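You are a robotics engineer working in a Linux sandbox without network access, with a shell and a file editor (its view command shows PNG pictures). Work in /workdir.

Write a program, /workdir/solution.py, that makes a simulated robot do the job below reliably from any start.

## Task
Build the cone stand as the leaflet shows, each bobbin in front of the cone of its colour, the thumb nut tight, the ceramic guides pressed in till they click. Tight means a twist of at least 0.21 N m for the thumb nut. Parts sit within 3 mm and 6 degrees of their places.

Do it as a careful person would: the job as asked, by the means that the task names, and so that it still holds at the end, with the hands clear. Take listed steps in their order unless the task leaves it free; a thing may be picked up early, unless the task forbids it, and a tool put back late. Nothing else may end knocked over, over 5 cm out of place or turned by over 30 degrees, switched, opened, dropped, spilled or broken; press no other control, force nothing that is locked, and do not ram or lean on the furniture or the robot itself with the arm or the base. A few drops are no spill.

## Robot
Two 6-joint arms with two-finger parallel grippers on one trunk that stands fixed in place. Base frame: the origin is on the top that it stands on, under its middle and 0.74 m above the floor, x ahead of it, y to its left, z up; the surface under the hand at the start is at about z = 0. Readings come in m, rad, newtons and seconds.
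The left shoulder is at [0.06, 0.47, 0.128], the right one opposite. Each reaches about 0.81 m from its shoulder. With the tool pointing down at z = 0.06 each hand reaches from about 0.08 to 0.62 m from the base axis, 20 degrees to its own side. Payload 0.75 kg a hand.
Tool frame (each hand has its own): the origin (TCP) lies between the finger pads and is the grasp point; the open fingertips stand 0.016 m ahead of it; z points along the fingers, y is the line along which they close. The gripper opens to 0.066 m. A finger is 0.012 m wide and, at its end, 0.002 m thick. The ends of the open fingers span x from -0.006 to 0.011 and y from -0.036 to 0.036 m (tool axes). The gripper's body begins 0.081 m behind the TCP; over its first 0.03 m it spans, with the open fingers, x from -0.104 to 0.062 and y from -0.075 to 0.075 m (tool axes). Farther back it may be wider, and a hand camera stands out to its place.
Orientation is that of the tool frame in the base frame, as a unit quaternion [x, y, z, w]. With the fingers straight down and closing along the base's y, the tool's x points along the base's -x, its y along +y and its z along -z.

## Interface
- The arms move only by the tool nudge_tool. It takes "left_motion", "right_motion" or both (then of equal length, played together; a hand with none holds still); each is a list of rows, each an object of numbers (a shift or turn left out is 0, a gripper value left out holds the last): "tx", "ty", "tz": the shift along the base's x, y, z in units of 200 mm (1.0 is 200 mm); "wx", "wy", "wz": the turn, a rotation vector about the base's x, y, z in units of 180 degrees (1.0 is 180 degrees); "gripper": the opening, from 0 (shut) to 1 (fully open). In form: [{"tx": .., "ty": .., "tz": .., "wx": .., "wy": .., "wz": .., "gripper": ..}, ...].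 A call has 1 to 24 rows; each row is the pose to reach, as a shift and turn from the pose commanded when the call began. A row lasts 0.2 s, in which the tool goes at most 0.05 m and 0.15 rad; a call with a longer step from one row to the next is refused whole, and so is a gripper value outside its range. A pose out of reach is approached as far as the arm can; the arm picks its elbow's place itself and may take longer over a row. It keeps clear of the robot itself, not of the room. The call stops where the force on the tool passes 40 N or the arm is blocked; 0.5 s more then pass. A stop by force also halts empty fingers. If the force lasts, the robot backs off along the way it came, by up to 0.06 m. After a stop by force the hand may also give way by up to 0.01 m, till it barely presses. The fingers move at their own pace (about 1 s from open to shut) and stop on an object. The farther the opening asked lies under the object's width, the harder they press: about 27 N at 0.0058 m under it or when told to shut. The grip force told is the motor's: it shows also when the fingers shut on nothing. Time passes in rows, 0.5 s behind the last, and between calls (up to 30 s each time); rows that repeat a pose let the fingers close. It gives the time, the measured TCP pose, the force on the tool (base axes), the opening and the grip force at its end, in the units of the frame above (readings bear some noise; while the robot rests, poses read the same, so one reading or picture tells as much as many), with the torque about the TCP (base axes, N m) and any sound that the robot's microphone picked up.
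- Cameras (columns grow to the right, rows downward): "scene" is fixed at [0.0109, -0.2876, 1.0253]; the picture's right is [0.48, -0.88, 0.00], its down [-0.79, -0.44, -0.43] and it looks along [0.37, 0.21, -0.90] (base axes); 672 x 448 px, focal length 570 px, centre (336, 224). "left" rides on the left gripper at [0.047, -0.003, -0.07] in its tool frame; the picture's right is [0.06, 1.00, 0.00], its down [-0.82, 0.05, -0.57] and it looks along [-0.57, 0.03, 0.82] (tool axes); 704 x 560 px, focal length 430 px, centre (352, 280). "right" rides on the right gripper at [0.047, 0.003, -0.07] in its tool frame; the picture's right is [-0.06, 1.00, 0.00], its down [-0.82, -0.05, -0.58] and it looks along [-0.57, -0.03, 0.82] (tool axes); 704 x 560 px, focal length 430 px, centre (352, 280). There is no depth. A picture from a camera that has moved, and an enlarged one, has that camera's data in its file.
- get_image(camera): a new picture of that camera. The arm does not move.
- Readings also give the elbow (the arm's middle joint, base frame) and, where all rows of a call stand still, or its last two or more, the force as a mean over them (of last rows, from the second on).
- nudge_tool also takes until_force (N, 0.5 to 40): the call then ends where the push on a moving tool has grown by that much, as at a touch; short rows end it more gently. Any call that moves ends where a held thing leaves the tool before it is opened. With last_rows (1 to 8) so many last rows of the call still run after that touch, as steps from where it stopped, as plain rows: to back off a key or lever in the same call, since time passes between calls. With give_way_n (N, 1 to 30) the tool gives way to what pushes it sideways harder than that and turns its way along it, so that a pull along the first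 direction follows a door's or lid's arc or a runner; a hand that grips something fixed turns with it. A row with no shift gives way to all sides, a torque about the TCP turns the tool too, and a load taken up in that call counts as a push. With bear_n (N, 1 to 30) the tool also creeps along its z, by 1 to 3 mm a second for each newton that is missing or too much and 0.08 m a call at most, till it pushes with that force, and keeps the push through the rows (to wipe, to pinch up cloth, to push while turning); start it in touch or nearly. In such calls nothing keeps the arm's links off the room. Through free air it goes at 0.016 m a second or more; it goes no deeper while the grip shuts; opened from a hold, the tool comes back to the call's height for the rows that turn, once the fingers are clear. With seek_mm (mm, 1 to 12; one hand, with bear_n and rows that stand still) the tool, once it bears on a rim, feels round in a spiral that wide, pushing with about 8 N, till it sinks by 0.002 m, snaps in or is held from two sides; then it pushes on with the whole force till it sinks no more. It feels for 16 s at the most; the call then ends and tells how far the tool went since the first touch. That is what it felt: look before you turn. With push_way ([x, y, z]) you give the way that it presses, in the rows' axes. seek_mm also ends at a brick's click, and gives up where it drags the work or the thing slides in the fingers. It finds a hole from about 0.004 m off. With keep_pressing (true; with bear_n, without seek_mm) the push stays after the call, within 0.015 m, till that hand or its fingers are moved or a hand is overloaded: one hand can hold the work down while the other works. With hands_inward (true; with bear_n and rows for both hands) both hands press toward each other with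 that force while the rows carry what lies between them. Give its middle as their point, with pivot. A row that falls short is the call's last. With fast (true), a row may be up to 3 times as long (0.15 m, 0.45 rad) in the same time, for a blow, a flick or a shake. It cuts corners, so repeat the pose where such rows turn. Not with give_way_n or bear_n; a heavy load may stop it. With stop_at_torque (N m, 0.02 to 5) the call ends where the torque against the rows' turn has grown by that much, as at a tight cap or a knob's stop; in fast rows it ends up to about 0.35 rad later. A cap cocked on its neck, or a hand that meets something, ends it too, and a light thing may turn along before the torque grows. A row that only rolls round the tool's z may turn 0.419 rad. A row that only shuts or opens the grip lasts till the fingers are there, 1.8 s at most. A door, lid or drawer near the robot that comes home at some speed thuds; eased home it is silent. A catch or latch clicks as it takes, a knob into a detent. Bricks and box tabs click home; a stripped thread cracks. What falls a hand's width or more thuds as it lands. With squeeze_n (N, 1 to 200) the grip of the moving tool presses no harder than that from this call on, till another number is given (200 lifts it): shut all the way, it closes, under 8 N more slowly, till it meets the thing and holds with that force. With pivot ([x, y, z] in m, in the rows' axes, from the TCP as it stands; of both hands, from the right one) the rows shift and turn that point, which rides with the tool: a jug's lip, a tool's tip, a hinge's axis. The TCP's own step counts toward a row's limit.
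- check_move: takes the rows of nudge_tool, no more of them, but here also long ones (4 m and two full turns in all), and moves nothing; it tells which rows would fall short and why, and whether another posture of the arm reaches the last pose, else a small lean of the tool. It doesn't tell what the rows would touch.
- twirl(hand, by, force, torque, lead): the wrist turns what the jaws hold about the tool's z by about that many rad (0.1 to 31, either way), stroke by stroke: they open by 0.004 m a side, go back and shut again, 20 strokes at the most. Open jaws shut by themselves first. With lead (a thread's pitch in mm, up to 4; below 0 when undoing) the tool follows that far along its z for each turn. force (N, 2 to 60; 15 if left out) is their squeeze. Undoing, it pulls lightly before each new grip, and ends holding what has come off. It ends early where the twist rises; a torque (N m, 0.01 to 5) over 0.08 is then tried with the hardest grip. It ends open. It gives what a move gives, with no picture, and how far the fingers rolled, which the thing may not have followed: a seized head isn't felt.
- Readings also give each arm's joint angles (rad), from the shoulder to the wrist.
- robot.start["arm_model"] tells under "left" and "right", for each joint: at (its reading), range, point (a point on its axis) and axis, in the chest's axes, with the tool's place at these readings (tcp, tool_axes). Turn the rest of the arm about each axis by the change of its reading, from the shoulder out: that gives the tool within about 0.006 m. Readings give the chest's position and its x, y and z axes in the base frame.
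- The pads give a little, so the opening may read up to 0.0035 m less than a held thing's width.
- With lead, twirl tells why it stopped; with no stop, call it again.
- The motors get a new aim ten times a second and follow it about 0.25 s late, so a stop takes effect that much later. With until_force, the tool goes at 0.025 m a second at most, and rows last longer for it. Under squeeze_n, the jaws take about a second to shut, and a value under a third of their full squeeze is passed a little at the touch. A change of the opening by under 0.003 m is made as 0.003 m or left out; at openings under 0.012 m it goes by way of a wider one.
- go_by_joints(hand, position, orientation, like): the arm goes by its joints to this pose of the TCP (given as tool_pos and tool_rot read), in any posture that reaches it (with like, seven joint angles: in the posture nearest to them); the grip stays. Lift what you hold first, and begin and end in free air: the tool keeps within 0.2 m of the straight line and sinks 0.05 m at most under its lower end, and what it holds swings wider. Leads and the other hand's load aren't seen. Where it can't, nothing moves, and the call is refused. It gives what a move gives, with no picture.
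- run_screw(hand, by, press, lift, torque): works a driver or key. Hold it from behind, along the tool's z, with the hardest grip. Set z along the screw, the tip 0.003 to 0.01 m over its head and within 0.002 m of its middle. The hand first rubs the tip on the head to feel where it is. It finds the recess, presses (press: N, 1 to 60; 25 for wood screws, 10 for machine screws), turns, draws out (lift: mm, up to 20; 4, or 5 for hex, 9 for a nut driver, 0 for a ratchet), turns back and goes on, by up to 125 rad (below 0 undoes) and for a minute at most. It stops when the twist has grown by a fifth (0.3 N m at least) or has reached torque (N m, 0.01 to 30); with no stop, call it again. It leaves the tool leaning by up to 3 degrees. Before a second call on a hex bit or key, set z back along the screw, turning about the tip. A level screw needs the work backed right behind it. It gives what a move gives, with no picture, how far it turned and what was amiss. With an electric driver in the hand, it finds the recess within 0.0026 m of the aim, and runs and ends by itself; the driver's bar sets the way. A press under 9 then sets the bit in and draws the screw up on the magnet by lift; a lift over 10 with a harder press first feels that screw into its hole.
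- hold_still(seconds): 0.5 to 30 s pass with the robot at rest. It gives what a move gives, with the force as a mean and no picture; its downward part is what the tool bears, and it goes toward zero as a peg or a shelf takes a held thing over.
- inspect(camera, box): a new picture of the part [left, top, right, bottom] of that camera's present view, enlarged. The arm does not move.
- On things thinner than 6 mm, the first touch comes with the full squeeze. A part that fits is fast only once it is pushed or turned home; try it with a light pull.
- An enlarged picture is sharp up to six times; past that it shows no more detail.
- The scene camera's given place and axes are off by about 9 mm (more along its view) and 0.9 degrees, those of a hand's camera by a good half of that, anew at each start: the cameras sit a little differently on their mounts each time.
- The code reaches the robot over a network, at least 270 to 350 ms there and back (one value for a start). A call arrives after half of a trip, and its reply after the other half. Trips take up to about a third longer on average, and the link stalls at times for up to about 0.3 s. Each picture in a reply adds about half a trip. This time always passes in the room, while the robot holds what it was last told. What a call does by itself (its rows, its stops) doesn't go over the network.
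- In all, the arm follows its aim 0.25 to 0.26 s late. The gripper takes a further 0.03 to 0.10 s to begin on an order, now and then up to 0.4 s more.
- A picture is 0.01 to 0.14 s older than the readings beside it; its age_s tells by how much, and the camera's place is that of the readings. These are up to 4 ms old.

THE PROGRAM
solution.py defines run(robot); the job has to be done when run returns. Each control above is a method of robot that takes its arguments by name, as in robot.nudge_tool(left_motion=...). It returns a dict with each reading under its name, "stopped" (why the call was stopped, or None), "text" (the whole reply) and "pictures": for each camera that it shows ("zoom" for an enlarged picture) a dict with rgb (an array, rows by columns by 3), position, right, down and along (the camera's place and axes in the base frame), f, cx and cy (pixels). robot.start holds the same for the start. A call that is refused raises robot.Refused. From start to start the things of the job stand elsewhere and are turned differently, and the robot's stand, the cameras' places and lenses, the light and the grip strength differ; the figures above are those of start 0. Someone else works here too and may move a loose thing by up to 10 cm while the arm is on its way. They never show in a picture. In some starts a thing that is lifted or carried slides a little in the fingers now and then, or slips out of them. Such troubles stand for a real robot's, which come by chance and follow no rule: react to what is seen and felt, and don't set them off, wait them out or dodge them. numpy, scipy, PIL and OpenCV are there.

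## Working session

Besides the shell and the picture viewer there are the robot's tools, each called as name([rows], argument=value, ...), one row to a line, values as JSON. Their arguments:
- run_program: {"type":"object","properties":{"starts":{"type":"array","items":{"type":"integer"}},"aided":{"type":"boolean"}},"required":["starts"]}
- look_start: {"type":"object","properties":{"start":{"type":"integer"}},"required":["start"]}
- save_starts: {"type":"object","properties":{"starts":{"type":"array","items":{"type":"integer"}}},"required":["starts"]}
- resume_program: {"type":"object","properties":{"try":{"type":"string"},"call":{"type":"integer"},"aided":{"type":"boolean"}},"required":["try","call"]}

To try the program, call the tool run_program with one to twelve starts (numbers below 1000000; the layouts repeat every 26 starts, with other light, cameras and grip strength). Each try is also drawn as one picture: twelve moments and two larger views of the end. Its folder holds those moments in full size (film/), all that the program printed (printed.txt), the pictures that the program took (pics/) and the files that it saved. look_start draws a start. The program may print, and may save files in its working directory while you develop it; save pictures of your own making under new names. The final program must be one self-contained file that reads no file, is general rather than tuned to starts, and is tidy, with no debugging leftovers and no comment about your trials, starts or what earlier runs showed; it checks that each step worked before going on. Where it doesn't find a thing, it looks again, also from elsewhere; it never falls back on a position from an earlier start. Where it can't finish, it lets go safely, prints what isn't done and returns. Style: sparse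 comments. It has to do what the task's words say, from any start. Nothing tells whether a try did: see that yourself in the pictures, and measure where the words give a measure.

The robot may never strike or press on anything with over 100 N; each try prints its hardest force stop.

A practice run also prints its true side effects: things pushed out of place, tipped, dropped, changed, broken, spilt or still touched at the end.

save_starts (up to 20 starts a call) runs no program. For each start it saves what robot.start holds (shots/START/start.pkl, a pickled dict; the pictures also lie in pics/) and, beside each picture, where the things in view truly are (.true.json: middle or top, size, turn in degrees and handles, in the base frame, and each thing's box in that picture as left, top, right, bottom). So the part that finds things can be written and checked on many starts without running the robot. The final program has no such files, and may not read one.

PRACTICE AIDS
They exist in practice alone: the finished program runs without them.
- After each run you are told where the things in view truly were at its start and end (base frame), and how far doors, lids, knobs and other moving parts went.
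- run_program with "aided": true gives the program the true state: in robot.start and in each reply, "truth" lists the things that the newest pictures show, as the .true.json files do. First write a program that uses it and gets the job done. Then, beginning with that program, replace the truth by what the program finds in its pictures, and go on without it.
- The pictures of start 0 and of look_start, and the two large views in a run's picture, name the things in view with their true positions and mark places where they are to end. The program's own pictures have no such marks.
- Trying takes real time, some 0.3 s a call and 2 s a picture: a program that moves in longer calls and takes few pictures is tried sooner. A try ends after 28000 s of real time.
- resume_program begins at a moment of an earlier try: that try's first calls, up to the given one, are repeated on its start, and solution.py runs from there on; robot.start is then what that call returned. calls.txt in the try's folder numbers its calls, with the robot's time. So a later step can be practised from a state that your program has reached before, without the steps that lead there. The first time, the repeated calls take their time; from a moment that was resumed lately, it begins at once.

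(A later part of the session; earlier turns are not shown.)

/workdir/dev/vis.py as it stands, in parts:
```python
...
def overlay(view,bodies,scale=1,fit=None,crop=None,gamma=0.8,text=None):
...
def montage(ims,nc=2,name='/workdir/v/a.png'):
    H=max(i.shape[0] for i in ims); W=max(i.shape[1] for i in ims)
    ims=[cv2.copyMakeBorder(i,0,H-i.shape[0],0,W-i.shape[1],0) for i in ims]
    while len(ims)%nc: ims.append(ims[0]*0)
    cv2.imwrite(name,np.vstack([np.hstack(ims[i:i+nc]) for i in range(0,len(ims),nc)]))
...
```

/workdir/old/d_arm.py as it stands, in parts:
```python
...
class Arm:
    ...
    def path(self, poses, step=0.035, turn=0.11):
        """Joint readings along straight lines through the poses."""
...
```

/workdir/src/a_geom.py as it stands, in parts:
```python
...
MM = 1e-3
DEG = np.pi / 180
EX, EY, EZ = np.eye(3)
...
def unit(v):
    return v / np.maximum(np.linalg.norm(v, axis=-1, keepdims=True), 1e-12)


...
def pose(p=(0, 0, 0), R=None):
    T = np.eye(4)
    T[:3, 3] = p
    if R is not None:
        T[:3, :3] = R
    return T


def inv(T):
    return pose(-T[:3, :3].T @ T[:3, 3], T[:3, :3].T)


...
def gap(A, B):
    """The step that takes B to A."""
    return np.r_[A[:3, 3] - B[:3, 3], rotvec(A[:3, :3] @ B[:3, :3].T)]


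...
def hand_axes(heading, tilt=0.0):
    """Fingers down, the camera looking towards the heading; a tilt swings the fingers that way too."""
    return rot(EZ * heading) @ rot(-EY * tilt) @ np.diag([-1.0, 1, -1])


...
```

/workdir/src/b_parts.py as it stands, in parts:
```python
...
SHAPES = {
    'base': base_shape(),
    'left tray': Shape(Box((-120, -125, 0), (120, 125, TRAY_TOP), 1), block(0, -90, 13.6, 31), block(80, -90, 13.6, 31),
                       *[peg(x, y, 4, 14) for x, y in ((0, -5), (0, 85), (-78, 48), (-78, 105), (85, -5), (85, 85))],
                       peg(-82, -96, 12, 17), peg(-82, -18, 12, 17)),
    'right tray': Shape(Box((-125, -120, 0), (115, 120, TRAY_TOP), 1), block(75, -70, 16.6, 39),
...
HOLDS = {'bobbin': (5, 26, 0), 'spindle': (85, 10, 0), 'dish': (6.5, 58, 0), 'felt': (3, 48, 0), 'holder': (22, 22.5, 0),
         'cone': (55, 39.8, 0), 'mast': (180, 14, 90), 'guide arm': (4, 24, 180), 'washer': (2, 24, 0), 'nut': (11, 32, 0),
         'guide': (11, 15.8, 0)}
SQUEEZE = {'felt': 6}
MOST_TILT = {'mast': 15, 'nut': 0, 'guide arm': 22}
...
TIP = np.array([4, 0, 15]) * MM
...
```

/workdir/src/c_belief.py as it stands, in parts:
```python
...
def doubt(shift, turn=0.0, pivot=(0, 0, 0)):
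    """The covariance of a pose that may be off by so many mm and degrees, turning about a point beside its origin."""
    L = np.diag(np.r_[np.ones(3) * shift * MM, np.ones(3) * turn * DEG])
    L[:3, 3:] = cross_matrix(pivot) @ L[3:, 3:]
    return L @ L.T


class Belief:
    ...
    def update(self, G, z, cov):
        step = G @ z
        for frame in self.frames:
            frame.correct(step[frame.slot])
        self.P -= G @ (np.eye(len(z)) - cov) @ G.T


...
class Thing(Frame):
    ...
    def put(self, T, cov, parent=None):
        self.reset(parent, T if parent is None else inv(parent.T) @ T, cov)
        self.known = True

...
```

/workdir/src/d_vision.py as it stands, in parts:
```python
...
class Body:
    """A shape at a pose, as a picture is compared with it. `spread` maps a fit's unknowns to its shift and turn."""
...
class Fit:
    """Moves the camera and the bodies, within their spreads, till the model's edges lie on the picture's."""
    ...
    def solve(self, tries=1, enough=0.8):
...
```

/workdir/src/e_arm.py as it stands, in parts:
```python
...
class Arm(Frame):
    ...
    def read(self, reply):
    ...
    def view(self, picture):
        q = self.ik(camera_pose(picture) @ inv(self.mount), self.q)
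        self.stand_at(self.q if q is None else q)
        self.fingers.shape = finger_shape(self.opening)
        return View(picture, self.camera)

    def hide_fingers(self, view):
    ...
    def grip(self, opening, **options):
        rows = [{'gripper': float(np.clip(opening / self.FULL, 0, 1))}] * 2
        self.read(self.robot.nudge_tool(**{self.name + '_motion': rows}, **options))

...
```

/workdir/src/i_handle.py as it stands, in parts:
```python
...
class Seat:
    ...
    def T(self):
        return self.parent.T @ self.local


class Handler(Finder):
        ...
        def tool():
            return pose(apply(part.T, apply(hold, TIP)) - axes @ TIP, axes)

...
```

```bash
cd /workdir && cat src/i_handle.py dev/hook.py dev/e7.py dev/e9.py dev/ov.py dev/zm.py dev/zall.py dev/vis.py dev/build.py
```

```text
# ---------------------------------------------------------------- handling things

def heading_of(tool):
    return float(np.arctan2(-tool[0, 1], tool[1, 1]))


class Seat:
    """Where a part goes: a pose on a parent. It meets the parent `entry` above that and is let go `drop` above."""

    def __init__(self, parent, x, y, z, entry, drop=0.0):
        self.parent, self.local = parent, pose(np.array([x, y, z]) * MM)
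        self.entry, self.drop = entry * MM, drop * MM

    @property
    def T(self):
        return self.parent.T @ self.local


class Handler(Finder):
    """Picks things up and sets them into their seats."""

    def grasp_cost(self, arm, part, tool, rise, opening, ignore):
        """How awkward a grasp is; infinite where the hand can't get there and straight up from there."""
        away = abs(wrap(heading_of(tool) - arm.bearing(tool[:3, 3])))
        high = raised(tool, rise)
        stretch = max(arm.stretch(tool), arm.stretch(high))
        q = arm.joints_for(tool) if stretch < 0.588 else None
        if q is None or arm.joints_for(high, q) is None:
            return np.inf
        room = min(self.hand_room(arm, raised(tool, h), opening, ignore, q) for h in spaced(0, rise, 0.025))
        tips = self.room(apply(tool, hand_points(opening)[0][len(BODY_POINTS):]), ignore=ignore)
        body = self.room(apply(tool, BODY_POINTS), ignore=[part])
        if room < -0.5 * MM or body < 4 * MM:
            return np.inf
        return (0.4 * away + 25 * max(stretch - 0.55, 0) + 0.3 * max(2 - tips / MM, 0) + 0.06 * max(25 - body / MM, 0)
                + 3 * max(0.8 - q[4], 0) + 3 * max(q[4] - 2.0, 0) + 2 * max(abs(q[5]) - 2.6, 0))

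    def best_grasp(self, arm, part, T, tilt, rise, ignore, spare=12):
        """The cheapest grasp of a part at T, at this tilt to its axis: cost and tool pose in the part's axes."""
        height, width, period = HOLDS[part.kind]
        best = np.inf, None
        headings = np.arange(0, 360, period or 15) * DEG
        if abs(T[2, 2]) < 0.5:
            headings = np.arctan2(T[2, 1], T[2, 0]) + np.array([0, np.pi])
        for heading in headings:
            R = hand_axes(heading, tilt)
            hold = pose(EZ * height * MM - R @ TIP, R)
            if (T @ hold)[2, 2] < -0.6:
                cost = self.grasp_cost(arm, part, T @ hold, rise, min((width + spare) * MM, arm.FULL), ignore)
                best = min(best, (cost, hold), key=lambda b: b[0])
        return best

    def plan(self, arm, part, seat):
        """A hold that serves both for taking the part and for seating it, and the hand's axes at the seat."""
        lying = abs(part.axis[2]) < 0.5
        best = np.inf, None
        for tilt in np.array((45, -45, 52, -52, 38, -38) if lying else (0, 8, 15, 22, 30, 38, 45, -12, -25)) * DEG:
            if abs(tilt) > best[0] or abs(tilt) > MOST_TILT.get(part.kind, 90) * DEG and not lying:
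                continue
            put, end = self.best_grasp(arm, part, raised(seat.T, seat.drop), tilt, seat.entry - seat.drop + 0.02, [part], 6)
            if put + abs(tilt) < best[0]:
                take, hold = self.best_grasp(arm, part, part.T, tilt, 0.045, [part])
                if put + take + abs(tilt) < best[0]:
                    best = put + take + abs(tilt), (hold, (seat.T @ end)[:3, :3])
        return best[1]

    def glance(self, arm, part):
        """A close look, in which the part has to show."""
        view = self.look(arm)
        shown, missing = self.track(view)
        if part not in shown:
            raise Trouble(f'the {part.kind} does not show where it should be')
        return view

    def pick(self, arm, part, hold):
        width = HOLDS[part.kind][1] * MM
        axes = (part.T @ hold)[:3, :3]

        def tool():
            return pose(apply(part.T, apply(hold, TIP)) - axes @ TIP, axes)

        above = max(apply(part.T, part.shape.skin)[:, 2].max() - apply(tool(), TIP)[2], 0) + 0.012
        opening = min(width + 0.014, arm.FULL)
        self.travel(arm, raised(tool(), above + 0.015), opening)
        self.glance(arm, part)
        arm.settle(raised(tool(), above), 1.5 * MM)
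        self.glance(arm, part)
        stopped = arm.go(tool(), 0.012)
        arm.settle(tool())
        arm.grip(0, squeeze_n=SQUEEZE.get(part.kind, 200))
        if not -(8 if part.kind in SQUEEZE else 4) * MM < arm.opening - width < 3 * MM:
            raise Trouble(f'the fingers closed to {arm.opening / MM:.0f} mm on the {part.kind}')
        self.take_up(arm, part)

    def take_up(self, arm, part):
        local = inv(arm.tool) @ part.T
        grip = apply(local, EZ * HOLDS[part.kind][0] * MM)
        local[1, 3] -= grip[1]
        part.reset(arm.hand, local, doubt((1, 0.3, 1), (1.5, 2, 1.5), grip * (1, 0, 1) - local[:3, 3]))
        arm.load = part

    def aim(self, arm, seat, height, axes):
        """The tool pose, near these axes, that has the load in line with its seat and so far above it."""
        part, target = arm.load, seat.T
        R = axes @ part.local[:3, :3]
        R = turn_onto(R[:, 2], target[:3, 2]) @ R
        period = HOLDS[part.kind][2]
        if period:
            R = rot(target[:3, 2] * wrap(rotvec(target[:3, :3] @ R.T) @ target[:3, 2], period * DEG)) @ R
        return pose(apply(target, EZ * height), R) @ inv(part.local)

    def offset(self, part, seat):
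        """The part's foot in the seat's axes."""
        return apply(inv(seat.T), part.T[:3, 3])

    def mate(self, arm, seat, axes):
        part = arm.load
        self.travel(arm, self.aim(arm, seat, seat.entry + 0.02, axes))
        self.glance(arm, part)
        arm.go(self.aim(arm, seat, seat.entry + 0.01, axes), 0.008)
        for attempt in range(8):
            self.glance(arm, part)
            for height in (6, 4, 6, 4):
                arm.go(self.aim(arm, seat, seat.entry + height * MM, axes), 0.008)
                if norm(self.offset(part, seat)[:2]) < 0.9 * MM:
                    break
            depth = max(seat.entry - 0.007, seat.drop)
            arm.go(self.aim(arm, seat, depth, axes), 0.004, learn=False)
            if self.offset(part, seat)[2] < depth + 3 * MM:
                break
            self.glance(arm, part)
            arm.go(self.aim(arm, seat, seat.entry + 0.007, axes), 0.008, learn=False)
        else:
            raise Trouble(f'the {part.kind} does not go in')
        arm.go(self.aim(arm, seat, seat.drop, axes), 0.01, learn=False)
        self.glance(arm, part)

    def let_go(self, arm, parent, T, cov):
        part, arm.load = arm.load, None
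        arm.grip(min((HOLDS[part.kind][1] + 6) * MM, arm.FULL))
        part.put(T, cov, parent)
        above = max(apply(T, part.shape.skin)[:, 2].max() - apply(arm.tool, TIP)[2], 0) + 0.02
        arm.follow(self.lifted(arm, arm.q, arm.tool[2, 3] + above))

    def fit_part(self, part, seat):
        arm = part.arm
        self.locate(arm, part)
        hold, axes = self.plan(arm, part, seat)
        self.pick(arm, part, hold)
        arm.follow(self.lifted(arm, arm.q, arm.tool[2, 3] + 0.045))
        self.mate(arm, seat, axes)
        self.let_go(arm, seat.parent, seat.T, doubt((0.3, 0.3, 1.5), 1.0))
        self.glance(arm, part)
        part.fitted = True

    # -- the base

    def base_cost(self, T):
        """How hard it is for the left hand to reach both spindles and for the right to reach the mast's top."""
        bosses, socket = apply(T, np.c_[BOSSES, (0, 0)] * MM), apply(T, np.r_[SOCKET, 0] * MM)
        left = np.linalg.norm((bosses - self.left.shoulder)[:, :2], axis=1).max()
        return left + 4 * max(norm((socket - self.right.shoulder)[:2]) - 0.435, 0) + max(0.2 - socket[0], 0)

    def slide_route(self):
        """Poses along which the base can slide to its handiest free place."""
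        start = self.base.T
        rim = Box((-120, -65, 7), (120, 65, 7)).skin(0.015)
        rim = rim[(np.abs(rim[:, :2]) > (0.119, 0.064)).any(1)]

        def room(T):
            return self.room(apply(T, rim), ignore=[self.base, 'table'])

        least = min(0.012, room(start) - MM)
        ends = [flat_pose(x, y, start[2, 3], yaw_of(start) + turn * DEG) for x in spaced(0.16, 0.3, 0.01)
                for y in spaced(-0.17, 0.0, 0.01) for turn in (0, -15, 15, -30, 30, -45, 45)]
        for end in sorted(ends, key=lambda T: self.base_cost(T) + 0.025 * norm(gap(T, start)[3:])):
            if room(end) > 0.015:
                for share in (0, 0.4, 0.7):
                    via = pose(EX * share * (end[0, 3] - start[0, 3])) @ start
                    way = [shifted(a, gap(b, a) * u) for a, b in ((start, via), (via, end))
                           for u in spaced(0, 1, 0.008 / max(norm(gap(b, a)[:3]), 1e-4))[1:]]
                    if all(room(T) > least for T in way):
                        return way
        return [start]

    def slide_base(self):
        arm, base = self.right, self.base
        way = self.slide_route()
        socket = pose(np.r_[SOCKET, 0] * MM)
        holds = []
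        for tilt in np.array([0, 10, 20, 30]) * DEG:
            for heading in np.arange(4) * np.pi / 2:
                R = hand_axes(heading, tilt)
                hold = socket @ pose(EZ * 0.024 - R @ TIP, R)
                holds.append((tilt + sum(self.grasp_cost(arm, base, T @ hold, 0.05, 0.044, []) for T in [base.T]) +
                              self.grasp_cost(arm, base, way[-1] @ hold, 0.05, 0.044, [base]), hold))
        cost, hold = min(holds, key=lambda h: h[0])
        self.travel(arm, raised(base.T @ hold, 0.04), 0.044)
        self.glance(arm, base)
        arm.go(base.T @ hold, 0.012)
        arm.settle(base.T @ hold)
        arm.grip(0)
        hold = inv(base.T) @ arm.tool
        lead = np.zeros(6)
        for T in way[3::4] + way[-1:]:
            goal = shifted(raised(T @ hold, 0.007), lead)
            if arm.go(goal, 0.008, learn=False):
                break
            lead = np.clip(gap(goal, arm.tool), -0.014, 0.014) * (1, 1, 0, 0, 0, 1)
        arm.follow([arm.q], learn=False)
        T = arm.tool @ inv(hold)
        arm.grip(0.044)
        base.put(flat_pose(T[0, 3], T[1, 3], base.T[2, 3], yaw_of(T)), doubt((4, 4, 0.5), (0.1, 0.1, 4)))
        arm.go(raised(arm.tool, 0.06))
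        self.glance(arm, base)
"""development only: logging, overlays and checkpoints"""
import os,pickle,time,sys
class Rec:
    def __init__(s,robot): s.r=robot; s.start=robot.start; s.Refused=robot.Refused; s.n=0; s.log=open('log.txt','w'); s.last=None
    def __getattr__(s,name):
        f=getattr(s.r,name)
        def call(**k):
            r=f(**k); s.n+=1; s.last=r
            if 'truth' in r and r['truth']: s.truth=r['truth']
            t=r['text']; extra=[l for l in t.split('\n') if any(w in l.lower() for w in('sound','click','thud','heard','short'))]
            s.log.write(f"{s.n} {name} { {a:(len(b) if isinstance(b,list) and 'motion' in a else b) for a,b in k.items()} } t={r.get('t')} {r['stopped']} {extra}\n"); s.log.flush()
            if r['stopped'] or extra: print('   >>',s.n,name,r['stopped'],extra)
            return r
        return call
    def __getstate__(s): return {'n':s.n}
    def __setstate__(s,d): s.__dict__.update(d)
def _overlay(view,fit,text):
    im=(255*(view.rgb[:,:,::-1]/255.)**.8).astype(np.uint8)
    if fit is not None and hasattr(fit,'uv'):
        for p,mm in zip(fit.uv,fit.match): cv2.circle(im,(int(p[0]*16),int(p[1]*16)),14,(0,255,0) if mm>.5 else (255,0,255),-1,cv2.LINE_AA,4)
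    im=np.ascontiguousarray(im[::-1,::-1]); cv2.putText(im,text,(4,18),0,.55,(0,255,255),1,cv2.LINE_AA); return im
def say(*a):
    print(*[np.round(x,2) if isinstance(x,(np.ndarray,float)) else x for x in a],flush=True)
np.set_printoptions(linewidth=200,suppress=True)
os.makedirs('ov',exist_ok=True); os.makedirs('ck',exist_ok=True)
def wrap_method(cls,name):
    def deco(f):
        old=getattr(cls,name); setattr(cls,name,lambda self,*a,**k:f(old,self,*a,**k))
    return deco
@wrap_method(Eyes,'picture')
def _(old,self,arm,box=None):
    p=old(self,arm,box); self.pic=self.robot.n
    cv2.imwrite(f'ov/{self.pic:04d}.jpg',np.ascontiguousarray(p['rgb'][::-1,::-1,::-1]))
    return p
@wrap_method(Eyes,'accept')
def _(old,self,fit):
    old(self,fit); cv2.imwrite(f'ov/{self.pic:04d}.jpg',_overlay(fit.view,fit,f'{self.pic} {fit.score:.2f} z{norm(fit.z):.1f}'))
    self.last_fit=(fit.score,norm(fit.z))
@wrap_method(Eyes,'track')
def _(old,self,view,*a,**k):
    t=time.process_time(); shown,missing=old(self,view,*a,**k)
    say(f'  [{self.pic}] track %.2f z%.1f {time.process_time()-t:.1f}s'%self.last_fit,' '.join(f'{x.kind[:4]}{x.support*100:.0f}' for x in shown),*[f'MISS {x.kind} {x.support:.2f}' for x in missing])
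    return shown,missing
@wrap_method(Eyes,'hunt')
def _(old,self,view,thing,centre,radius,*a,**k):
    t=time.process_time(); ok=old(self,view,thing,centre,radius,*a,**k)
    say(f'  [{self.pic}] hunt {thing.kind} r{radius} {ok} {time.process_time()-t:.1f}s',np.array(sorted([x[1] for x in self.tried])[::-1][:3]),*([thing.middle*1e3,'tilt',angle_between(thing.axis,EZ)/DEG,thing.colour] if ok else []))
    return ok
def _register():
    import types
    m=types.ModuleType('sol'); m.__dict__.update(globals()); sys.modules['sol']=m
    for v in list(globals().values()):
        if isinstance(v,type) and v.__module__==_register.__module__: v.__module__='sol'
    return m
_MOD=_register.__module__
def checkpoint(job,name):
    _register(); job.tried=[]; job.last_view=None
    pickle.dump(job,open(f'ck/{name}.pkl','wb')); say(f'== checkpoint {name} call {job.robot.n} cpu {time.process_time():.0f}')
def restore(robot,path):
    _register(); job=pickle.load(open(path,'rb')); n=job.robot.n
    job.robot=Rec(robot); job.robot.n=n
    for a in job.arms: a.robot=job.robot
    for t in job.things: t.shape=SHAPES[t.kind]
    return job
@wrap_method(Handler,'plan')
def _(old,self,arm,part,seat):
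    t=time.process_time(); r=old(self,arm,part,seat)
    if r: say(f'plan {part.kind} {arm.name} tilt {angle_between(r[0][:3,2],-EZ)/DEG:.0f} take {heading_of(part.T@r[0])/DEG:.0f} put {heading_of(r[1])/DEG:.0f} {time.process_time()-t:.1f}s')
    return r
@wrap_method(Arm,'go')
def _(old,self,goal,*a,**k):
    s=old(self,goal,*a,**k); d=gap(self.tool,goal)
    self.robot.log.write(f'      go miss {np.round(d[:3]*1e3,1)} {np.round(d[3:]/DEG,1)} F {np.round(self.force)} {np.round(self.opening*1e3,1)}\n'); return s
@wrap_method(Arm,'grip')
def _(old,self,*a,**k):
    old(self,*a,**k); say(f'  grip {self.opening*1e3:.1f} {self.reply[self.name+"_grip_force"]}')
@wrap_method(Handler,'offset')
def _(old,self,part,seat):
    o=old(self,part,seat); say(f'    off {np.round(o*1e3,1)} tilt {angle_between(part.axis,seat.T[:3,2])/DEG:.1f} F {np.round(part.arm.force)}'); return o
SHOTS=[]
@wrap_method(Eyes,'look')
def _(old,self,arm,box=None):
    v=old(self,arm,box); self.last_view=v; return v
def keep(job,view,part,tag=''):
    SHOTS.append(dict(kind=part.kind,rgb=view.rgb,f=view.f,c=view.c,T=view.camera.T,blocked=view.blocked,P=part.T,n=job.pic,tag=tag,others=[(t.kind,t.T) for t in job.known() if t is not part]))
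    pickle.dump(SHOTS,open('zooms.pkl','wb'))

MOVES=[]
@wrap_method(Arm,'follow')
def _(old,self,path,*a,**k):
    m=dict(arm=self.name,q0=self.q.copy(),path=np.array(path),x=self.lag.x.copy(),load=self.load and self.load.kind,learn=k.get('learn',True),n=self.robot.n)
    s=old(self,path,*a,**k); m.update(q1=self.q.copy(),stopped=s,cmd=self.ik(self.command,self.q),F=self.force); MOVES.append(m); pickle.dump(MOVES,open('moves.pkl','wb')); return s
def parts(job,kind,colour=None): return [t for t in job.things if t.kind==kind and not t.fitted and colour in(None,t.colour)]
def zooms(job,part,nths=(0,5,9),d=.15):
    for nth in nths:
        v=job.view_of(part.arm,part.middle,d,nth)
        if v: keep(job,job.zoom(v,part.middle,part.shape.radius*1.5),part)
def run(robot):
    job=Handler(Rec(robot)); job.survey(); b=job.base
    job.locate(job.right,b); job.slide_base(); say('base',b.T[:3,3]*1e3,yaw_of(b.T)/DEG,job.base_cost(b.T))
    for colour,pin in zip(('brown','blue'),PINS):
        part=parts(job,'bobbin',colour)[0]; zooms(job,part,(0,9))
        job.fit_part(part,Seat(b,*pin,PLATE_TOP,15.9))
    job.park(job.right); checkpoint(job,'bobbins')
    job.spindles=[]
    for boss in BOSSES:
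        part=parts(job,'spindle')[0]; job.fit_part(part,Seat(b,*boss,PLATE_TOP,17.9)); job.spindles.append(part)
    checkpoint(job,'spindles')
    for kind,z,drop in(('dish',17.9,0),('felt',21.9,9),('holder',27.9,0)):
        for sp in job.spindles: job.fit_part(parts(job,kind)[0],Seat(sp,0,0,z,105-z,drop))
        checkpoint(job,kind)
def parts(job,kind,colour=None): return [t for t in job.things if t.kind==kind and not t.fitted and colour in(None,t.colour)]
def run(robot):
    job=restore(robot,'/workdir/runs/016_start13/ck/dish.pkl'); b=job.base
    for kind,z,drop in(('felt',21.9,9),('holder',27.9,0)):
        for sp in job.spindles: job.fit_part(parts(job,kind)[0],Seat(sp,0,0,z,105-z,drop))
        checkpoint(job,kind)
    for sp,c in zip(job.spindles,('brown','blue')): job.fit_part(parts(job,'cone',c)[0],Seat(sp,0,0,27.9,105-27.9,2))
    job.park(job.left); checkpoint(job,'cone')
import sys,cv2,numpy as np,glob
run=glob.glob(f'/workdir/runs/{sys.argv[1]}*')[0]; nc=int(sys.argv[3]) if len(sys.argv)>3 else 2; sc=float(sys.argv[4]) if len(sys.argv)>4 else 1
ims=[cv2.resize(cv2.imread(f'{run}/ov/{int(n):04d}.jpg'),None,fx=sc,fy=sc,interpolation=cv2.INTER_AREA) for n in sys.argv[2].split(',')]
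H=max(i.shape[0] for i in ims); W=max(i.shape[1] for i in ims)
ims=[cv2.copyMakeBorder(i,0,H-i.shape[0],0,W-i.shape[1],0) for i in ims]
while len(ims)%nc: ims.append(ims[0]*0)
cv2.imwrite('/workdir/v/a.png',np.vstack([np.hstack(ims[i:i+nc]) for i in range(0,len(ims),nc)]))
exec(open('/workdir/dev/vis.py').read())
class Cam:
    def __init__(s,T): s.T=T
def zview(z):
    v=View(dict(rgb=z['rgb'],f=z['f'],cx=z['c'][0]+.5,cy=z['c'][1]+.5),Cam(z['T'].copy())); v.blocked=z['blocked']; return v
def refit(z,shape,loose=(1.5,2),view=None):
    v=view or zview(z); v.T=z['T'].copy(); L=np.linalg.cholesky(doubt(*loose,z['P'][:3,:3]@shape.centre)+1e-14*np.eye(6))
    b=Body(shape,z['P'],L); return Fit(v,[b],np.zeros((6,6))),b
if __name__=='__main__':
    Z=[z for r in sys.argv[1].split(',') for z in pickle.load(open(glob.glob(f'/workdir/runs/{r}*/zooms.pkl')[0],'rb')) if z['kind']==sys.argv[2]]
    if len(sys.argv)>3: Z=[Z[int(i)] for i in sys.argv[3].split(',')]
    ims=[]
    for z in Z[:6]:
        f,b=refit(z,SHAPES[z['kind']]); f.solve(2); ims.append(overlay(f.view,[b],.75,f,gamma=.7,text=f'{z["n"]} {b.support:.2f} px/mm {z["f"]/norm(z["T"][:3,3]-z["P"][:3,3])/1e3:.1f}'))
    montage(ims,3 if len(ims)>4 else 2)
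import sys; a=sys.argv; sys.argv=['x']; __name__='x'; exec(open('/workdir/dev/zm.py').read())
Z=pickle.load(open(glob.glob(f'/workdir/runs/{a[1]}*/zooms.pkl')[0],'rb')); ims=[]
for k in a[2].split(','):
    for z in [z for z in Z if z['kind']==k][:3]:
        f,b=refit(z,SHAPES[k]); f.solve(2); ims.append(overlay(f.view,[b],.7,f,gamma=.6,text=f'{z["n"]} {b.support:.2f} px/mm {z["f"]/norm(z["T"][:3,3]-z["P"][:3,3])/1e3:.1f}'))
montage(ims,3)
import sys,pickle,time,glob,json
for f in sorted(glob.glob('/workdir/src/*.py')): exec(compile(open(f).read(),f,'exec'))
np.set_printoptions(linewidth=200,suppress=True,precision=2)
def overlay(view,bodies,scale=1,fit=None,crop=None,gamma=0.8,text=None):
    im=(255*(view.rgb[:,:,::-1]/255.)**gamma).astype(np.uint8)
    im[view.blocked]=im[view.blocked]//2+np.array([30,0,0],np.uint8)
    if fit is not None and hasattr(fit,'uv'): uv,m=fit.uv,fit.match
    else:
        P,t,w,o=trace(view,bodies,4); uv=view.project(P); m=np.ones(len(uv))
    if crop is not None:
        x0,y0,x1,y1=[int(c) for c in crop]; x0=max(x0,0); y0=max(y0,0); im=im[y0:y1,x0:x1]; uv=uv-[x0,y0]
    im=cv2.resize(im,None,fx=scale,fy=scale,interpolation=cv2.INTER_CUBIC if scale>1 else cv2.INTER_AREA)
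    for p,mm in zip(uv,m):
        q=(p+.5)*scale-.5
        cv2.circle(im,(int(q[0]*16),int(q[1]*16)),12,(0,255,0) if mm>.5 else (255,0,255),-1,cv2.LINE_AA,4)
    im=np.ascontiguousarray(im[::-1,::-1] if view.h!=448 else im)
    if text is not None: cv2.putText(im,str(text),(4,16),0,.5,(0,255,255),1)
    return im
def montage(ims,nc=2,name='/workdir/v/a.png'):
    H=max(i.shape[0] for i in ims); W=max(i.shape[1] for i in ims)
    ims=[cv2.copyMakeBorder(i,0,H-i.shape[0],0,W-i.shape[1],0) for i in ims]
    while len(ims)%nc: ims.append(ims[0]*0)
    cv2.imwrite(name,np.vstack([np.hstack(ims[i:i+nc]) for i in range(0,len(ims),nc)]))
class Fake:
    def __init__(s,start): s.start=start
import glob,sys
src='\n\n'.join(open(f).read() for f in sorted(glob.glob('/workdir/src/*.py')))
if len(sys.argv)>1:
    src+='\n\n'+'\n'.join(open(a).read() for a in sys.argv[1:])
open('/workdir/solution.py','w').write(src)
```

```bash
cd /workdir && cat runs/018_start13/printed.txt | tail -30; ls runs/018_start13/ov; python3 dev/ov.py 018 $(ls runs/018_start13/ov | tail -4 | sed 's/.jpg//' | tr '\n' ',' | sed 's/,$//') 2 0.9
```

```text
  [181] track 0.80 z2.0 0.8s base74 left85 righ83 bobb61 nut45 felt84 felt79 hold60 cone59
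plan felt left tilt 22 take -0 put -66 4.2s
  [183] track 0.85 z1.7 0.3s left88 felt83 felt91 cone77
  [185] track 0.86 z1.0 0.3s left86 felt86 felt88 cone80
  grip 43.3 4.6
  [190] track 0.70 z0.8 0.7s base78 righ70 mast80 wash55 nut63 guid57 dish69 MISS felt 0.34 MISS guide 0.27 MISS spindle 0.38
Traceback (most recent call last):
  File "solution.py", line 1735, in run
    for sp in job.spindles: job.fit_part(parts(job,kind)[0],Seat(sp,0,0,z,105-z,drop))
                            ~~~~~~~~~~~~^^^^^^^^^^^^^^^^^^^^^^^^^^^^^^^^^^^^^^^^^^^^^^
  File "solution.py", line 1571, in fit_part
    self.mate(arm, seat, axes)
    ~~~~~~~~~^^^^^^^^^^^^^^^^^
  File "solution.py", line 1539, in mate
    self.glance(arm, part)
    ~~~~~~~~~~~^^^^^^^^^^^
  File "solution.py", line 1492, in glance
    raise Trouble(f'the {part.kind} does not show where it should be')
sol.Trouble: the felt does not show where it should be
0181.jpg
0183.jpg
0185.jpg
0190.jpg
```

View /workdir/v/a.png

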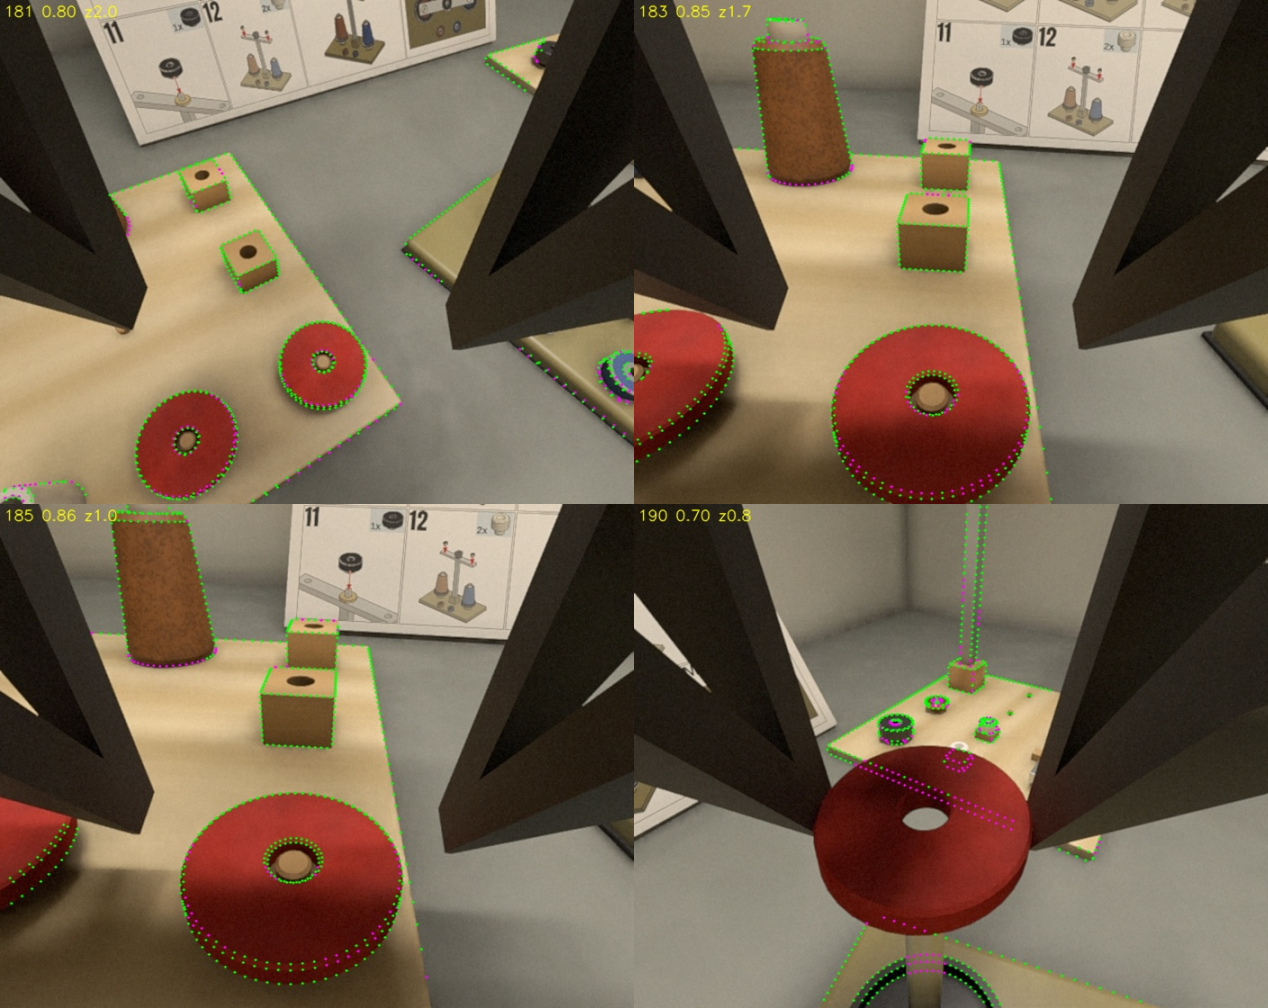

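```bash
cd /workdir && ls runs/018_start13/pics | tail -4; cat > dev/off.py <<'E'
exec(open('/workdir/dev/vis.py').read())
import types
def load(path):
    m=types.ModuleType('sol'); m.__dict__.update(globals())
    class Rec:
        def __setstate__(s,d): s.__dict__.update(d)
    m.Rec=Rec; sys.modules['sol']=m
    job=pickle.load(open(path,'rb'))
    for t in job.things: t.shape=SHAPES[t.kind]
    return job
def picture(path):
    p=json.load(open(path[:-4]+'.json')); p['rgb']=cv2.imread(path)[:,:,::-1].copy(); return p
E
cat > dev/t18.py <<'E'
exec(open('/workdir/dev/off.py').read())
job=load('/workdir/runs/016_start13/ck/dish.pkl'); a=job.left
f=sorted(glob.glob('/workdir/runs/018_start13/pics/*left.png'))[-1]; p=picture(f); print(f,{k:v for k,v in p.items() if k!='rgb'})
E
OMP_NUM_THREADS=1 python3 dev/t18.py
```

```text
223_left.json
223_left.png
228_left.json
228_left.png
/workdir/runs/018_start13/pics/228_left.png {'position': [0.2561, 0.019, 0.2012], 'right': [0.8882, 0.4587, 0.0288], 'down': [0.2434, -0.5227, 0.817], 'along': [0.3898, -0.7187, -0.5759], 'f': 430.0, 'cx': 352.0, 'cy': 280.0, 'age_s': 0.044}
```

```bash
cd /workdir && cat > dev/t18.py <<'E'
exec(open('/workdir/dev/off.py').read())
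job=load('/workdir/runs/016_start13/ck/dish.pkl'); a=job.left
f=sorted(glob.glob('/workdir/runs/018_start13/pics/*left.png'))[-1]; p=picture(f)
a.opening=.0433; v=a.hide_fingers(a.view(p))
R=hand_axes(0,22*DEG); hold=pose(EZ*.003-R@TIP,R); T=a.tool@inv(hold)
ims=[]
for sq in (1,.95,.9,.85):
    L=np.linalg.cholesky(doubt(3,10)+1e-14*np.eye(6)); 
    Tq=T.copy()
    b=Body(SHAPES['felt'],Tq,L); v.T=a.camera.T
    fit=Fit(v,[b],np.zeros((6,6))).solve(6)
    print(b.support, (inv(a.tool)@b.T)[:3,3]*1e3,(inv(a.tool)@T)[:3,3]*1e3, a.tool[:3,:3].T@gap(b.T,T)[3:]/DEG)
    ims.append(overlay(v,[b],2.4,fit,crop=(220,70,520,340),gamma=.6))
    break
ims.append(overlay(v,[Body(SHAPES['felt'],T)],2.4,None,crop=(220,70,520,340),gamma=.6))
montage(ims,2)
E
OMP_NUM_THREADS=1 python3 dev/t18.py
```

```text
0.14524178200281204 [ 4.85  0.31 19.55] [ 5.12  0.   17.78] [ -1.33  -9.4  -14.22]
```

View /workdir/v/a.png

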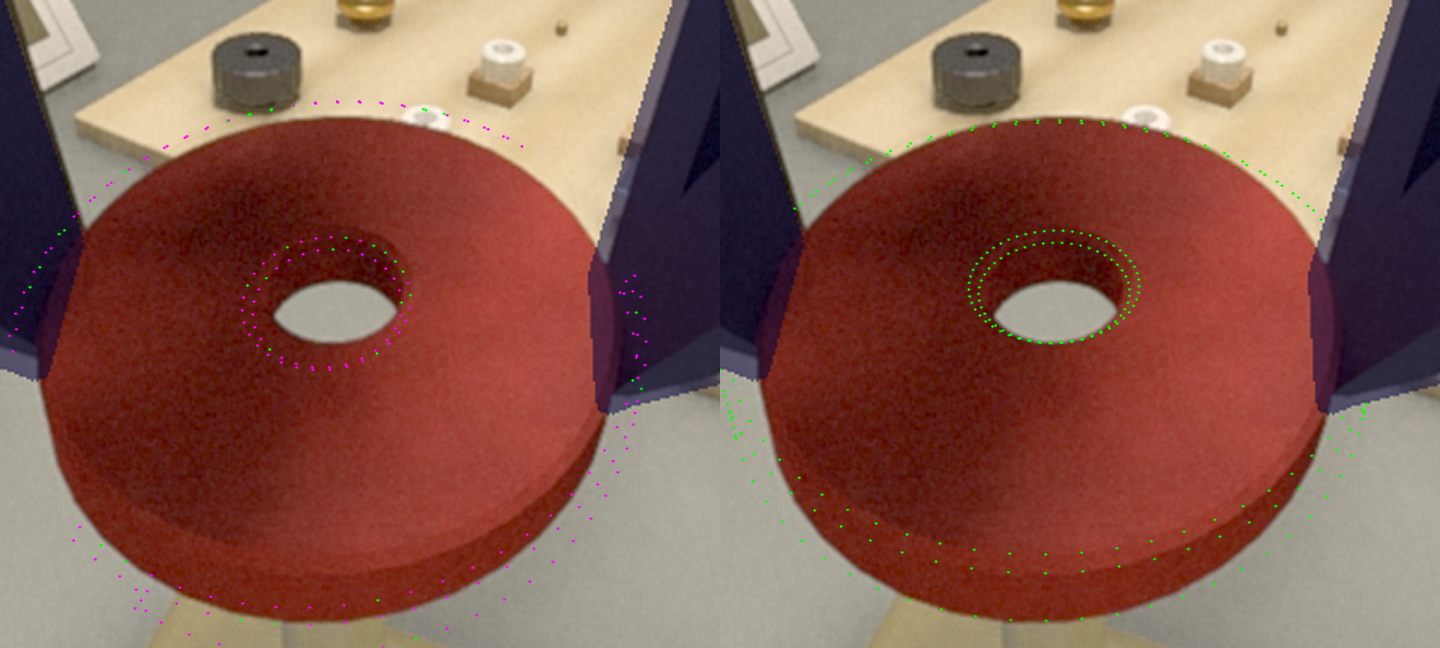

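```bash
cd /workdir && python3 - <<'E'
import re
p='src/a_geom.py'; s=open(p).read()
s+='''

class Squashed(Shape):
    """A soft shape, pressed to a share of its width along one way."""

    def __init__(self, shape, way, share):
        super().__init__(*shape.solids)
        self.press = np.eye(3) - (1 - share) * np.outer(way, way)
        self.undo = np.linalg.inv(self.press)

    def edges(self, eye, depth_step):
        e = super().edges(self.undo @ eye, depth_step)
        return np.c_[e[:, :3] @ self.press, unit(e[:, 3:6] @ self.press), e[:, 6]]

    def hit(self, eye, D):
        return super().hit(self.undo @ eye, D @ self.undo)
'''
open(p,'w').write(s)
p='src/b_parts.py'; s=open(p).read()
s=s.replace("SQUEEZE = {'felt': 6}","SOFT = {'felt': 44.5}")
open(p,'w').write(s)
p='src/i_handle.py'; s=open(p).read()
s=s.replace("""        arm.grip(0, squeeze_n=SQUEEZE.get(part.kind, 200))
        if not -(8 if part.kind in SQUEEZE else 4) * MM < arm.opening - width < 3 * MM:""","""        arm.grip(SOFT.get(part.kind, 0) * MM, squeeze_n=200)
        if not -4 * MM < arm.opening - width < 3 * MM:""")
s=s.replace("""        arm.load = part

""","""        if part.kind in SOFT:
            part.shape = Squashed(part.shape, local[1, :3], arm.opening / HOLDS[part.kind][1] / MM)
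        arm.load = part

""")
s=s.replace("""        part.put(T, cov, parent)
        above""","""        part.put(T, cov, parent)
        part.shape = SHAPES[part.kind]
        above""")
open(p,'w').write(s)
E
python3 dev/build.py dev/hook.py dev/e9.py
```

```text
(no output)
```

resume_program(try="016_start13", call=179)

```text
start 13: the program ran to its end; ended at 647 s after 132 calls; force stops 0; side effects: none; picture: runs/019_start13/film.png
truly, at the start (base frame, m): cone stand base middle [0.37, -0.066, 0.021], turned -178.0 degrees; square mast middle [0.436, -0.397, 0.121], turned -93.0 degrees; spindle middle [0.355, 0.14, 0.062], turned 90.0 degrees; cone dish middle [0.355, 0.315, 0.015], turned 90.0 degrees; felt pad middle [0.273, 0.212, 0.02], turned 90.0 degrees; cone holder middle [0.246, 0.354, 0.027], turned -127.0 degrees; brown thread cone middle [0.44, 0.225, 0.05], turned 90.0 degrees; large brown bobbin middle [0.361, -0.409, 0.015], turned 87.0 degrees; spindle middle [0.435, 0.14, 0.062], turned 90.0 degrees; cone dish middle [0.355, 0.225, 0.015], turned 90.0 degrees; felt pad middle [0.273, 0.134, 0.02], turned 90.0 degrees; cone holder middle [0.277, 0.278, 0.027], turned 90.0 degrees; blue thread cone middle [0.44, 0.315, 0.05], turned 90.0 degrees; large blue bobbin middle [0.363, -0.354, 0.015], turned 87.0 degrees; guide arm middle [0.29, -0.32, 0.022], turned -93.0 degrees; thick washer middle [0.435, -0.322, 0.019], turned 87.0 degrees
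truly, at the end (base frame, m): cone stand base middle [0.214, -0.047, 0.021], turned -170.0 degrees; square mast middle [0.435, -0.398, 0.121], turned -93.0 degrees; cone dish middle [0.149, -0.068, 0.037], turned -20.0 degrees; brown thread cone middle [0.283, -0.044, 0.083], turned 84.0 degrees; large brown bobbin middle [0.233, 0.001, 0.02], turned 100.0 degrees; spindle middle [0.149, -0.069, 0.067], turned 54.0 degrees; cone dish middle [0.282, -0.045, 0.037], turned 10.0 degrees; felt pad middle [0.283, -0.046, 0.039], turned 25.0 degrees; blue thread cone middle [0.149, -0.068, 0.083], turned -6.0 degrees; large blue bobbin middle [0.181, -0.008, 0.02], turned 40.0 degrees; guide arm middle [0.289, -0.32, 0.022], turned -93.0 degrees; thick washer middle [0.434, -0.323, 0.019], turned 87.0 degrees; thumb nut middle [0.438, -0.253, 0.018], turned 87.0 degrees; ceramic thread guide middle [0.368, -0.244, 0.019], turned 87.0 degrees; ceramic thread guide middle [0.365, -0.299, 0.019], turned 87.0 degrees; flannel middle [0.296, 0.495, 0.021], its own corners [[0.317, 0.484, 0.001], [0.221, 0.517, 0.001], [0.352, 0.422, 0.029], [0.426, 0.438, 0.005]], 25% lying open
grip 21.5 24.4
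  [234] track 0.79 z0.8 0.3s base85 righ86 mast80 wash56 nut64 guid59 spin77 dish89 felt73 hold77
  [236] track 0.79 z0.9 0.4s base87 righ86 mast79 wash59 nut67 guid52 spin79 dish89 felt78 hold76
    off [-0.2  0.8 80.3] tilt 0.3 F [  4. -10.   2.]
    off [ 0.   0.3 68.5] tilt 0.2 F [ 1. -5. -1.]
  [240] track 0.65 z1.2 0.8s base65 righ75 mast52 nut42 guid57 guid53 spin54 dish61 hold61 MISS felt 0.38
  grip 28.5 0.0
  [243] track 0.73 z3.1 0.4s base84 righ87 mast74 wash45 nut67 guid55 guid54 spin47 dish75 felt75 hold79
  [245] track 0.81 z1.2 0.3s left84 hold72 cone78 cone81
plan holder left tilt 15 take 15 put -81 4.3s
  [247] track 0.84 z0.7 0.2s left91 hold81
  [249] track 0.82 z0.8 0.2s left89 hold79
  grip 21.5 24.5
  [256] track 0.79 z1.2 0.4s base79 righ82 guid76 spin70 dish76 dish88 felt59 felt62 hold80
  [258] track 0.81 z0.7 0.3s base78 righ80 guid78 spin76 dish76 dish89 felt60 felt68 hold80
    off [-0.9 -0.  76.2] tilt 0.7 F [ 1. -9.  0.]
    off [-0.7  0.4 76.4] tilt 0.6 F [ 2. -9.  1.]
    off [-0.2  0.1 66.2] tilt 0.4 F [  1. -12.   2.]
  [263] track 0.62 z2.8 0.4s base64 righ67 guid64 spin45 dish69 felt49 hold50
  grip 28.5 0.1
  [266] track 0.79 z3.0 0.3s base72 righ79 guid79 spin78 dish81 felt72 hold85
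== checkpoint holder call 266 cpu 33
  [268] track 0.86 z2.2 0.2s left89 cone87 cone82
plan cone left tilt 22 take -60 put -66 3.8s
  [270] track 0.91 z1.8 0.3s left88 cone93
  [272] track 0.92 z1.6 0.2s left88 cone91
  grip 39.4 24.5
  [279] track 0.83 z0.9 0.5s righ89 mast64 cone88
  [281] track 0.85 z0.5 0.3s righ89 mast73 cone88
    off [-0.   0.3 80.3] tilt 0.3 F [ 3. -5. -0.]
    off [-0.5 -0.2 69.1] tilt 0.1 F [ 1. -4. -2.]
  [285] track 0.74 z0.7 0.4s base78 righ87 mast76 wash43 nut69 guid56 dish83 cone74
  grip 46.0 0.1
  [288] track 0.78 z1.6 0.3s base76 righ88 mast81 guid60 wash54 nut61 guid59 guid49 spin42 cone91
  [290] track 0.86 z1.9 0.2s left86 cone85
plan cone left tilt 22 take 15 put -81 2.5s
  [292] track 0.89 z1.6 0.2s left82 cone89
  [295] track 0.88 z0.7 0.2s left83 cone88
  grip 38.6 23.7
  [301] track 0.89 z1.2 0.4s base87 righ89 dish79 cone52 cone89
  [303] track 0.90 z1.2 0.4s base85 righ92 dish82 cone54 cone89
    off [-0.3  0.2 80.6] tilt 0.2 F [-0. -0. -1.]
    off [-0.7  1.2 69.6] tilt 0.1 F [ 1. -9.  2.]
  [307] track 0.81 z1.0 0.3s base74 righ85 guid77 dish83 cone81
  grip 45.6 0.1
  [310] track 0.84 z1.5 0.3s base77 righ81 mast73 guid82 spin67 dish78 cone89
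== checkpoint cone call 311 cpu 46
```

View /workdir/runs/019_start13/film.png

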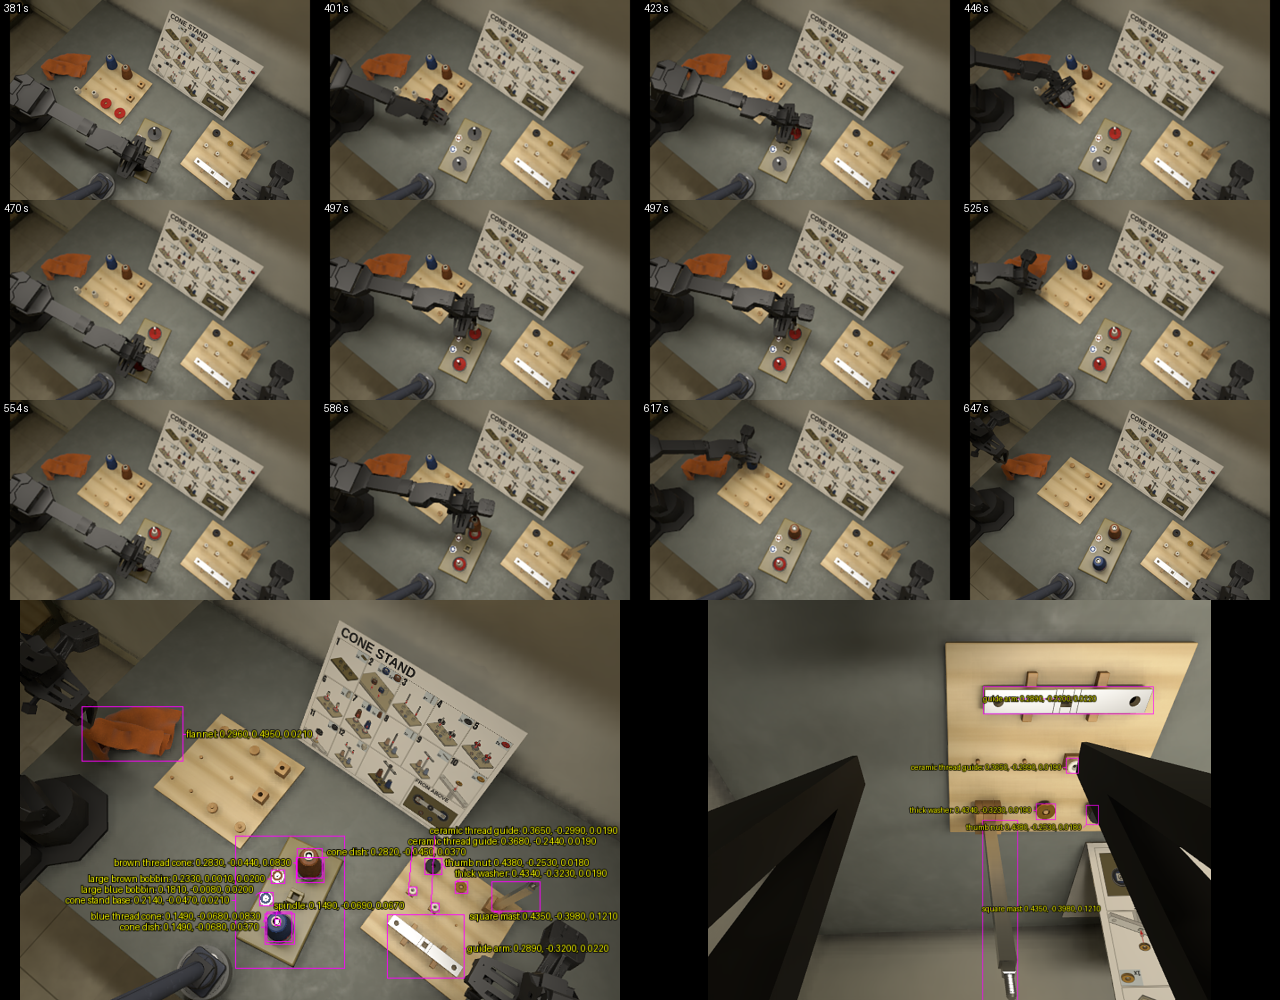

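```bash
cd /workdir && head -42 runs/019_start13/printed.txt; python3 dev/ov.py 019 236,240,279,285 2 0.8
```

```text
  [181] track 0.80 z1.6 0.6s base75 left86 righ82 bobb52 nut57 felt84 felt80 hold61
plan felt left tilt 22 take -0 put -66 3.8s
  [183] track 0.86 z1.5 0.4s left87 felt84 felt90 cone78
  [185] track 0.86 z1.3 0.3s left86 felt86 felt87 cone78
   >> 187 nudge_tool stopped in row 2 (left hand): the held thing left the tool; the commanded pose is now the measured one []
  grip 44.1 2.1
  [190] track 0.79 z1.0 0.6s base90 righ88 mast84 wash55 nut62 guid59 spin63 dish88 felt80 MISS guide 0.36
  [192] track 0.79 z1.2 0.4s base93 righ88 mast79 wash57 nut64 guid58 guid57 spin68 dish88 felt78
    off [-0.1  0.6 88.8] tilt 0.1 F [-0.  2. -1.]
    off [ 0.2 -0.4 77.8] tilt 0.3 F [-3.  6. -1.]
  [196] track 0.63 z1.9 1.4s base72 righ62 mast51 guid75 guid49 guid50 dish55 felt51 MISS nut 0.23 MISS spindle 0.18 MISS washer -0.14
  grip 53.8 0.0
  [199] track 0.75 z2.4 0.4s base68 righ84 mast78 guid71 nut55 guid47 guid42 spin82 dish84 felt77
  [201] track 0.87 z1.0 0.3s left90 felt83 hold79 cone86 cone66
plan felt left tilt 15 take -105 put -81 3.6s
  [203] track 0.70 z2.3 1.0s base72 left90 righ76 bobb49 bobb59 guid57 wash42 nut60 guid53 spin61 spin70 dish57 dish60 felt74 felt85 MISS guide 0.38
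  [205] track 0.71 z1.3 0.6s base73 left88 righ72 bobb53 bobb60 guid45 nut56 guid53 dish65 dish60 felt73 felt82
  grip 44.5 1.3
  [211] track 0.76 z2.4 0.9s base76 righ82 mast56 guid77 spin72 dish63 dish88 felt53 MISS felt 0.37
  [213] track 0.76 z1.2 0.3s base74 righ81 mast59 guid80 spin59 dish45 dish89 felt55
    off [-0.   1.6 89.1] tilt 0.2 F [  1. -12.   3.]
    off [-0.2 -1.  86.3] tilt 0.1 F [-1.  0. -2.]
    off [ 0.3 -1.  89.5] tilt 0.3 F [-2.  7. -3.]
    off [ 0.2 -0.4 86.3] tilt 0.2 F [-0.  2. -0.]
    off [-0.7 -0.3 77.5] tilt 0.0 F [-1.  0.  1.]
  [220] track 0.71 z1.6 0.3s base72 righ76 guid74 spin78 dish49 felt49
  grip 54.2 0.0
  [223] track 0.74 z3.4 0.3s base66 righ79 mast52 guid75 guid54 spin73 dish78 felt76
== checkpoint felt call 223 cpu 18
  [225] track 0.83 z1.3 0.2s left87 hold68 hold75 cone83 cone85
plan holder left tilt 22 take 15 put -66 3.1s
  [227] track 0.81 z1.2 0.3s left88 hold77 hold71 cone80
  [229] track 0.80 z0.8 0.3s left90 hold77 hold65 cone78
  grip 21.5 24.4
  [234] track 0.79 z0.8 0.3s base85 righ86 mast80 wash56 nut64 guid59 spin77 dish89 felt73 hold77
  [236] track 0.79 z0.9 0.4s base87 righ86 mast79 wash59 nut67 guid52 spin79 dish89 felt78 hold76
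    off [-0.2  0.8 80.3] tilt 0.3 F [  4. -10.   2.]
    off [ 0.   0.3 68.5] tilt 0.2 F [ 1. -5. -1.]
  [240] track 0.65 z1.2 0.8s base65 righ75 mast52 nut42 guid57 guid53 spin54 dish61 hold61 MISS felt 0.38
  grip 28.5 0.0
  [243] track 0.73 z3.1 0.4s base84 righ87 mast74 wash45 nut67 guid55 guid54 spin47 dish75 felt75 hold79
  [245] track 0.81 z1.2 0.3s left84 hold72 cone78 cone81
```

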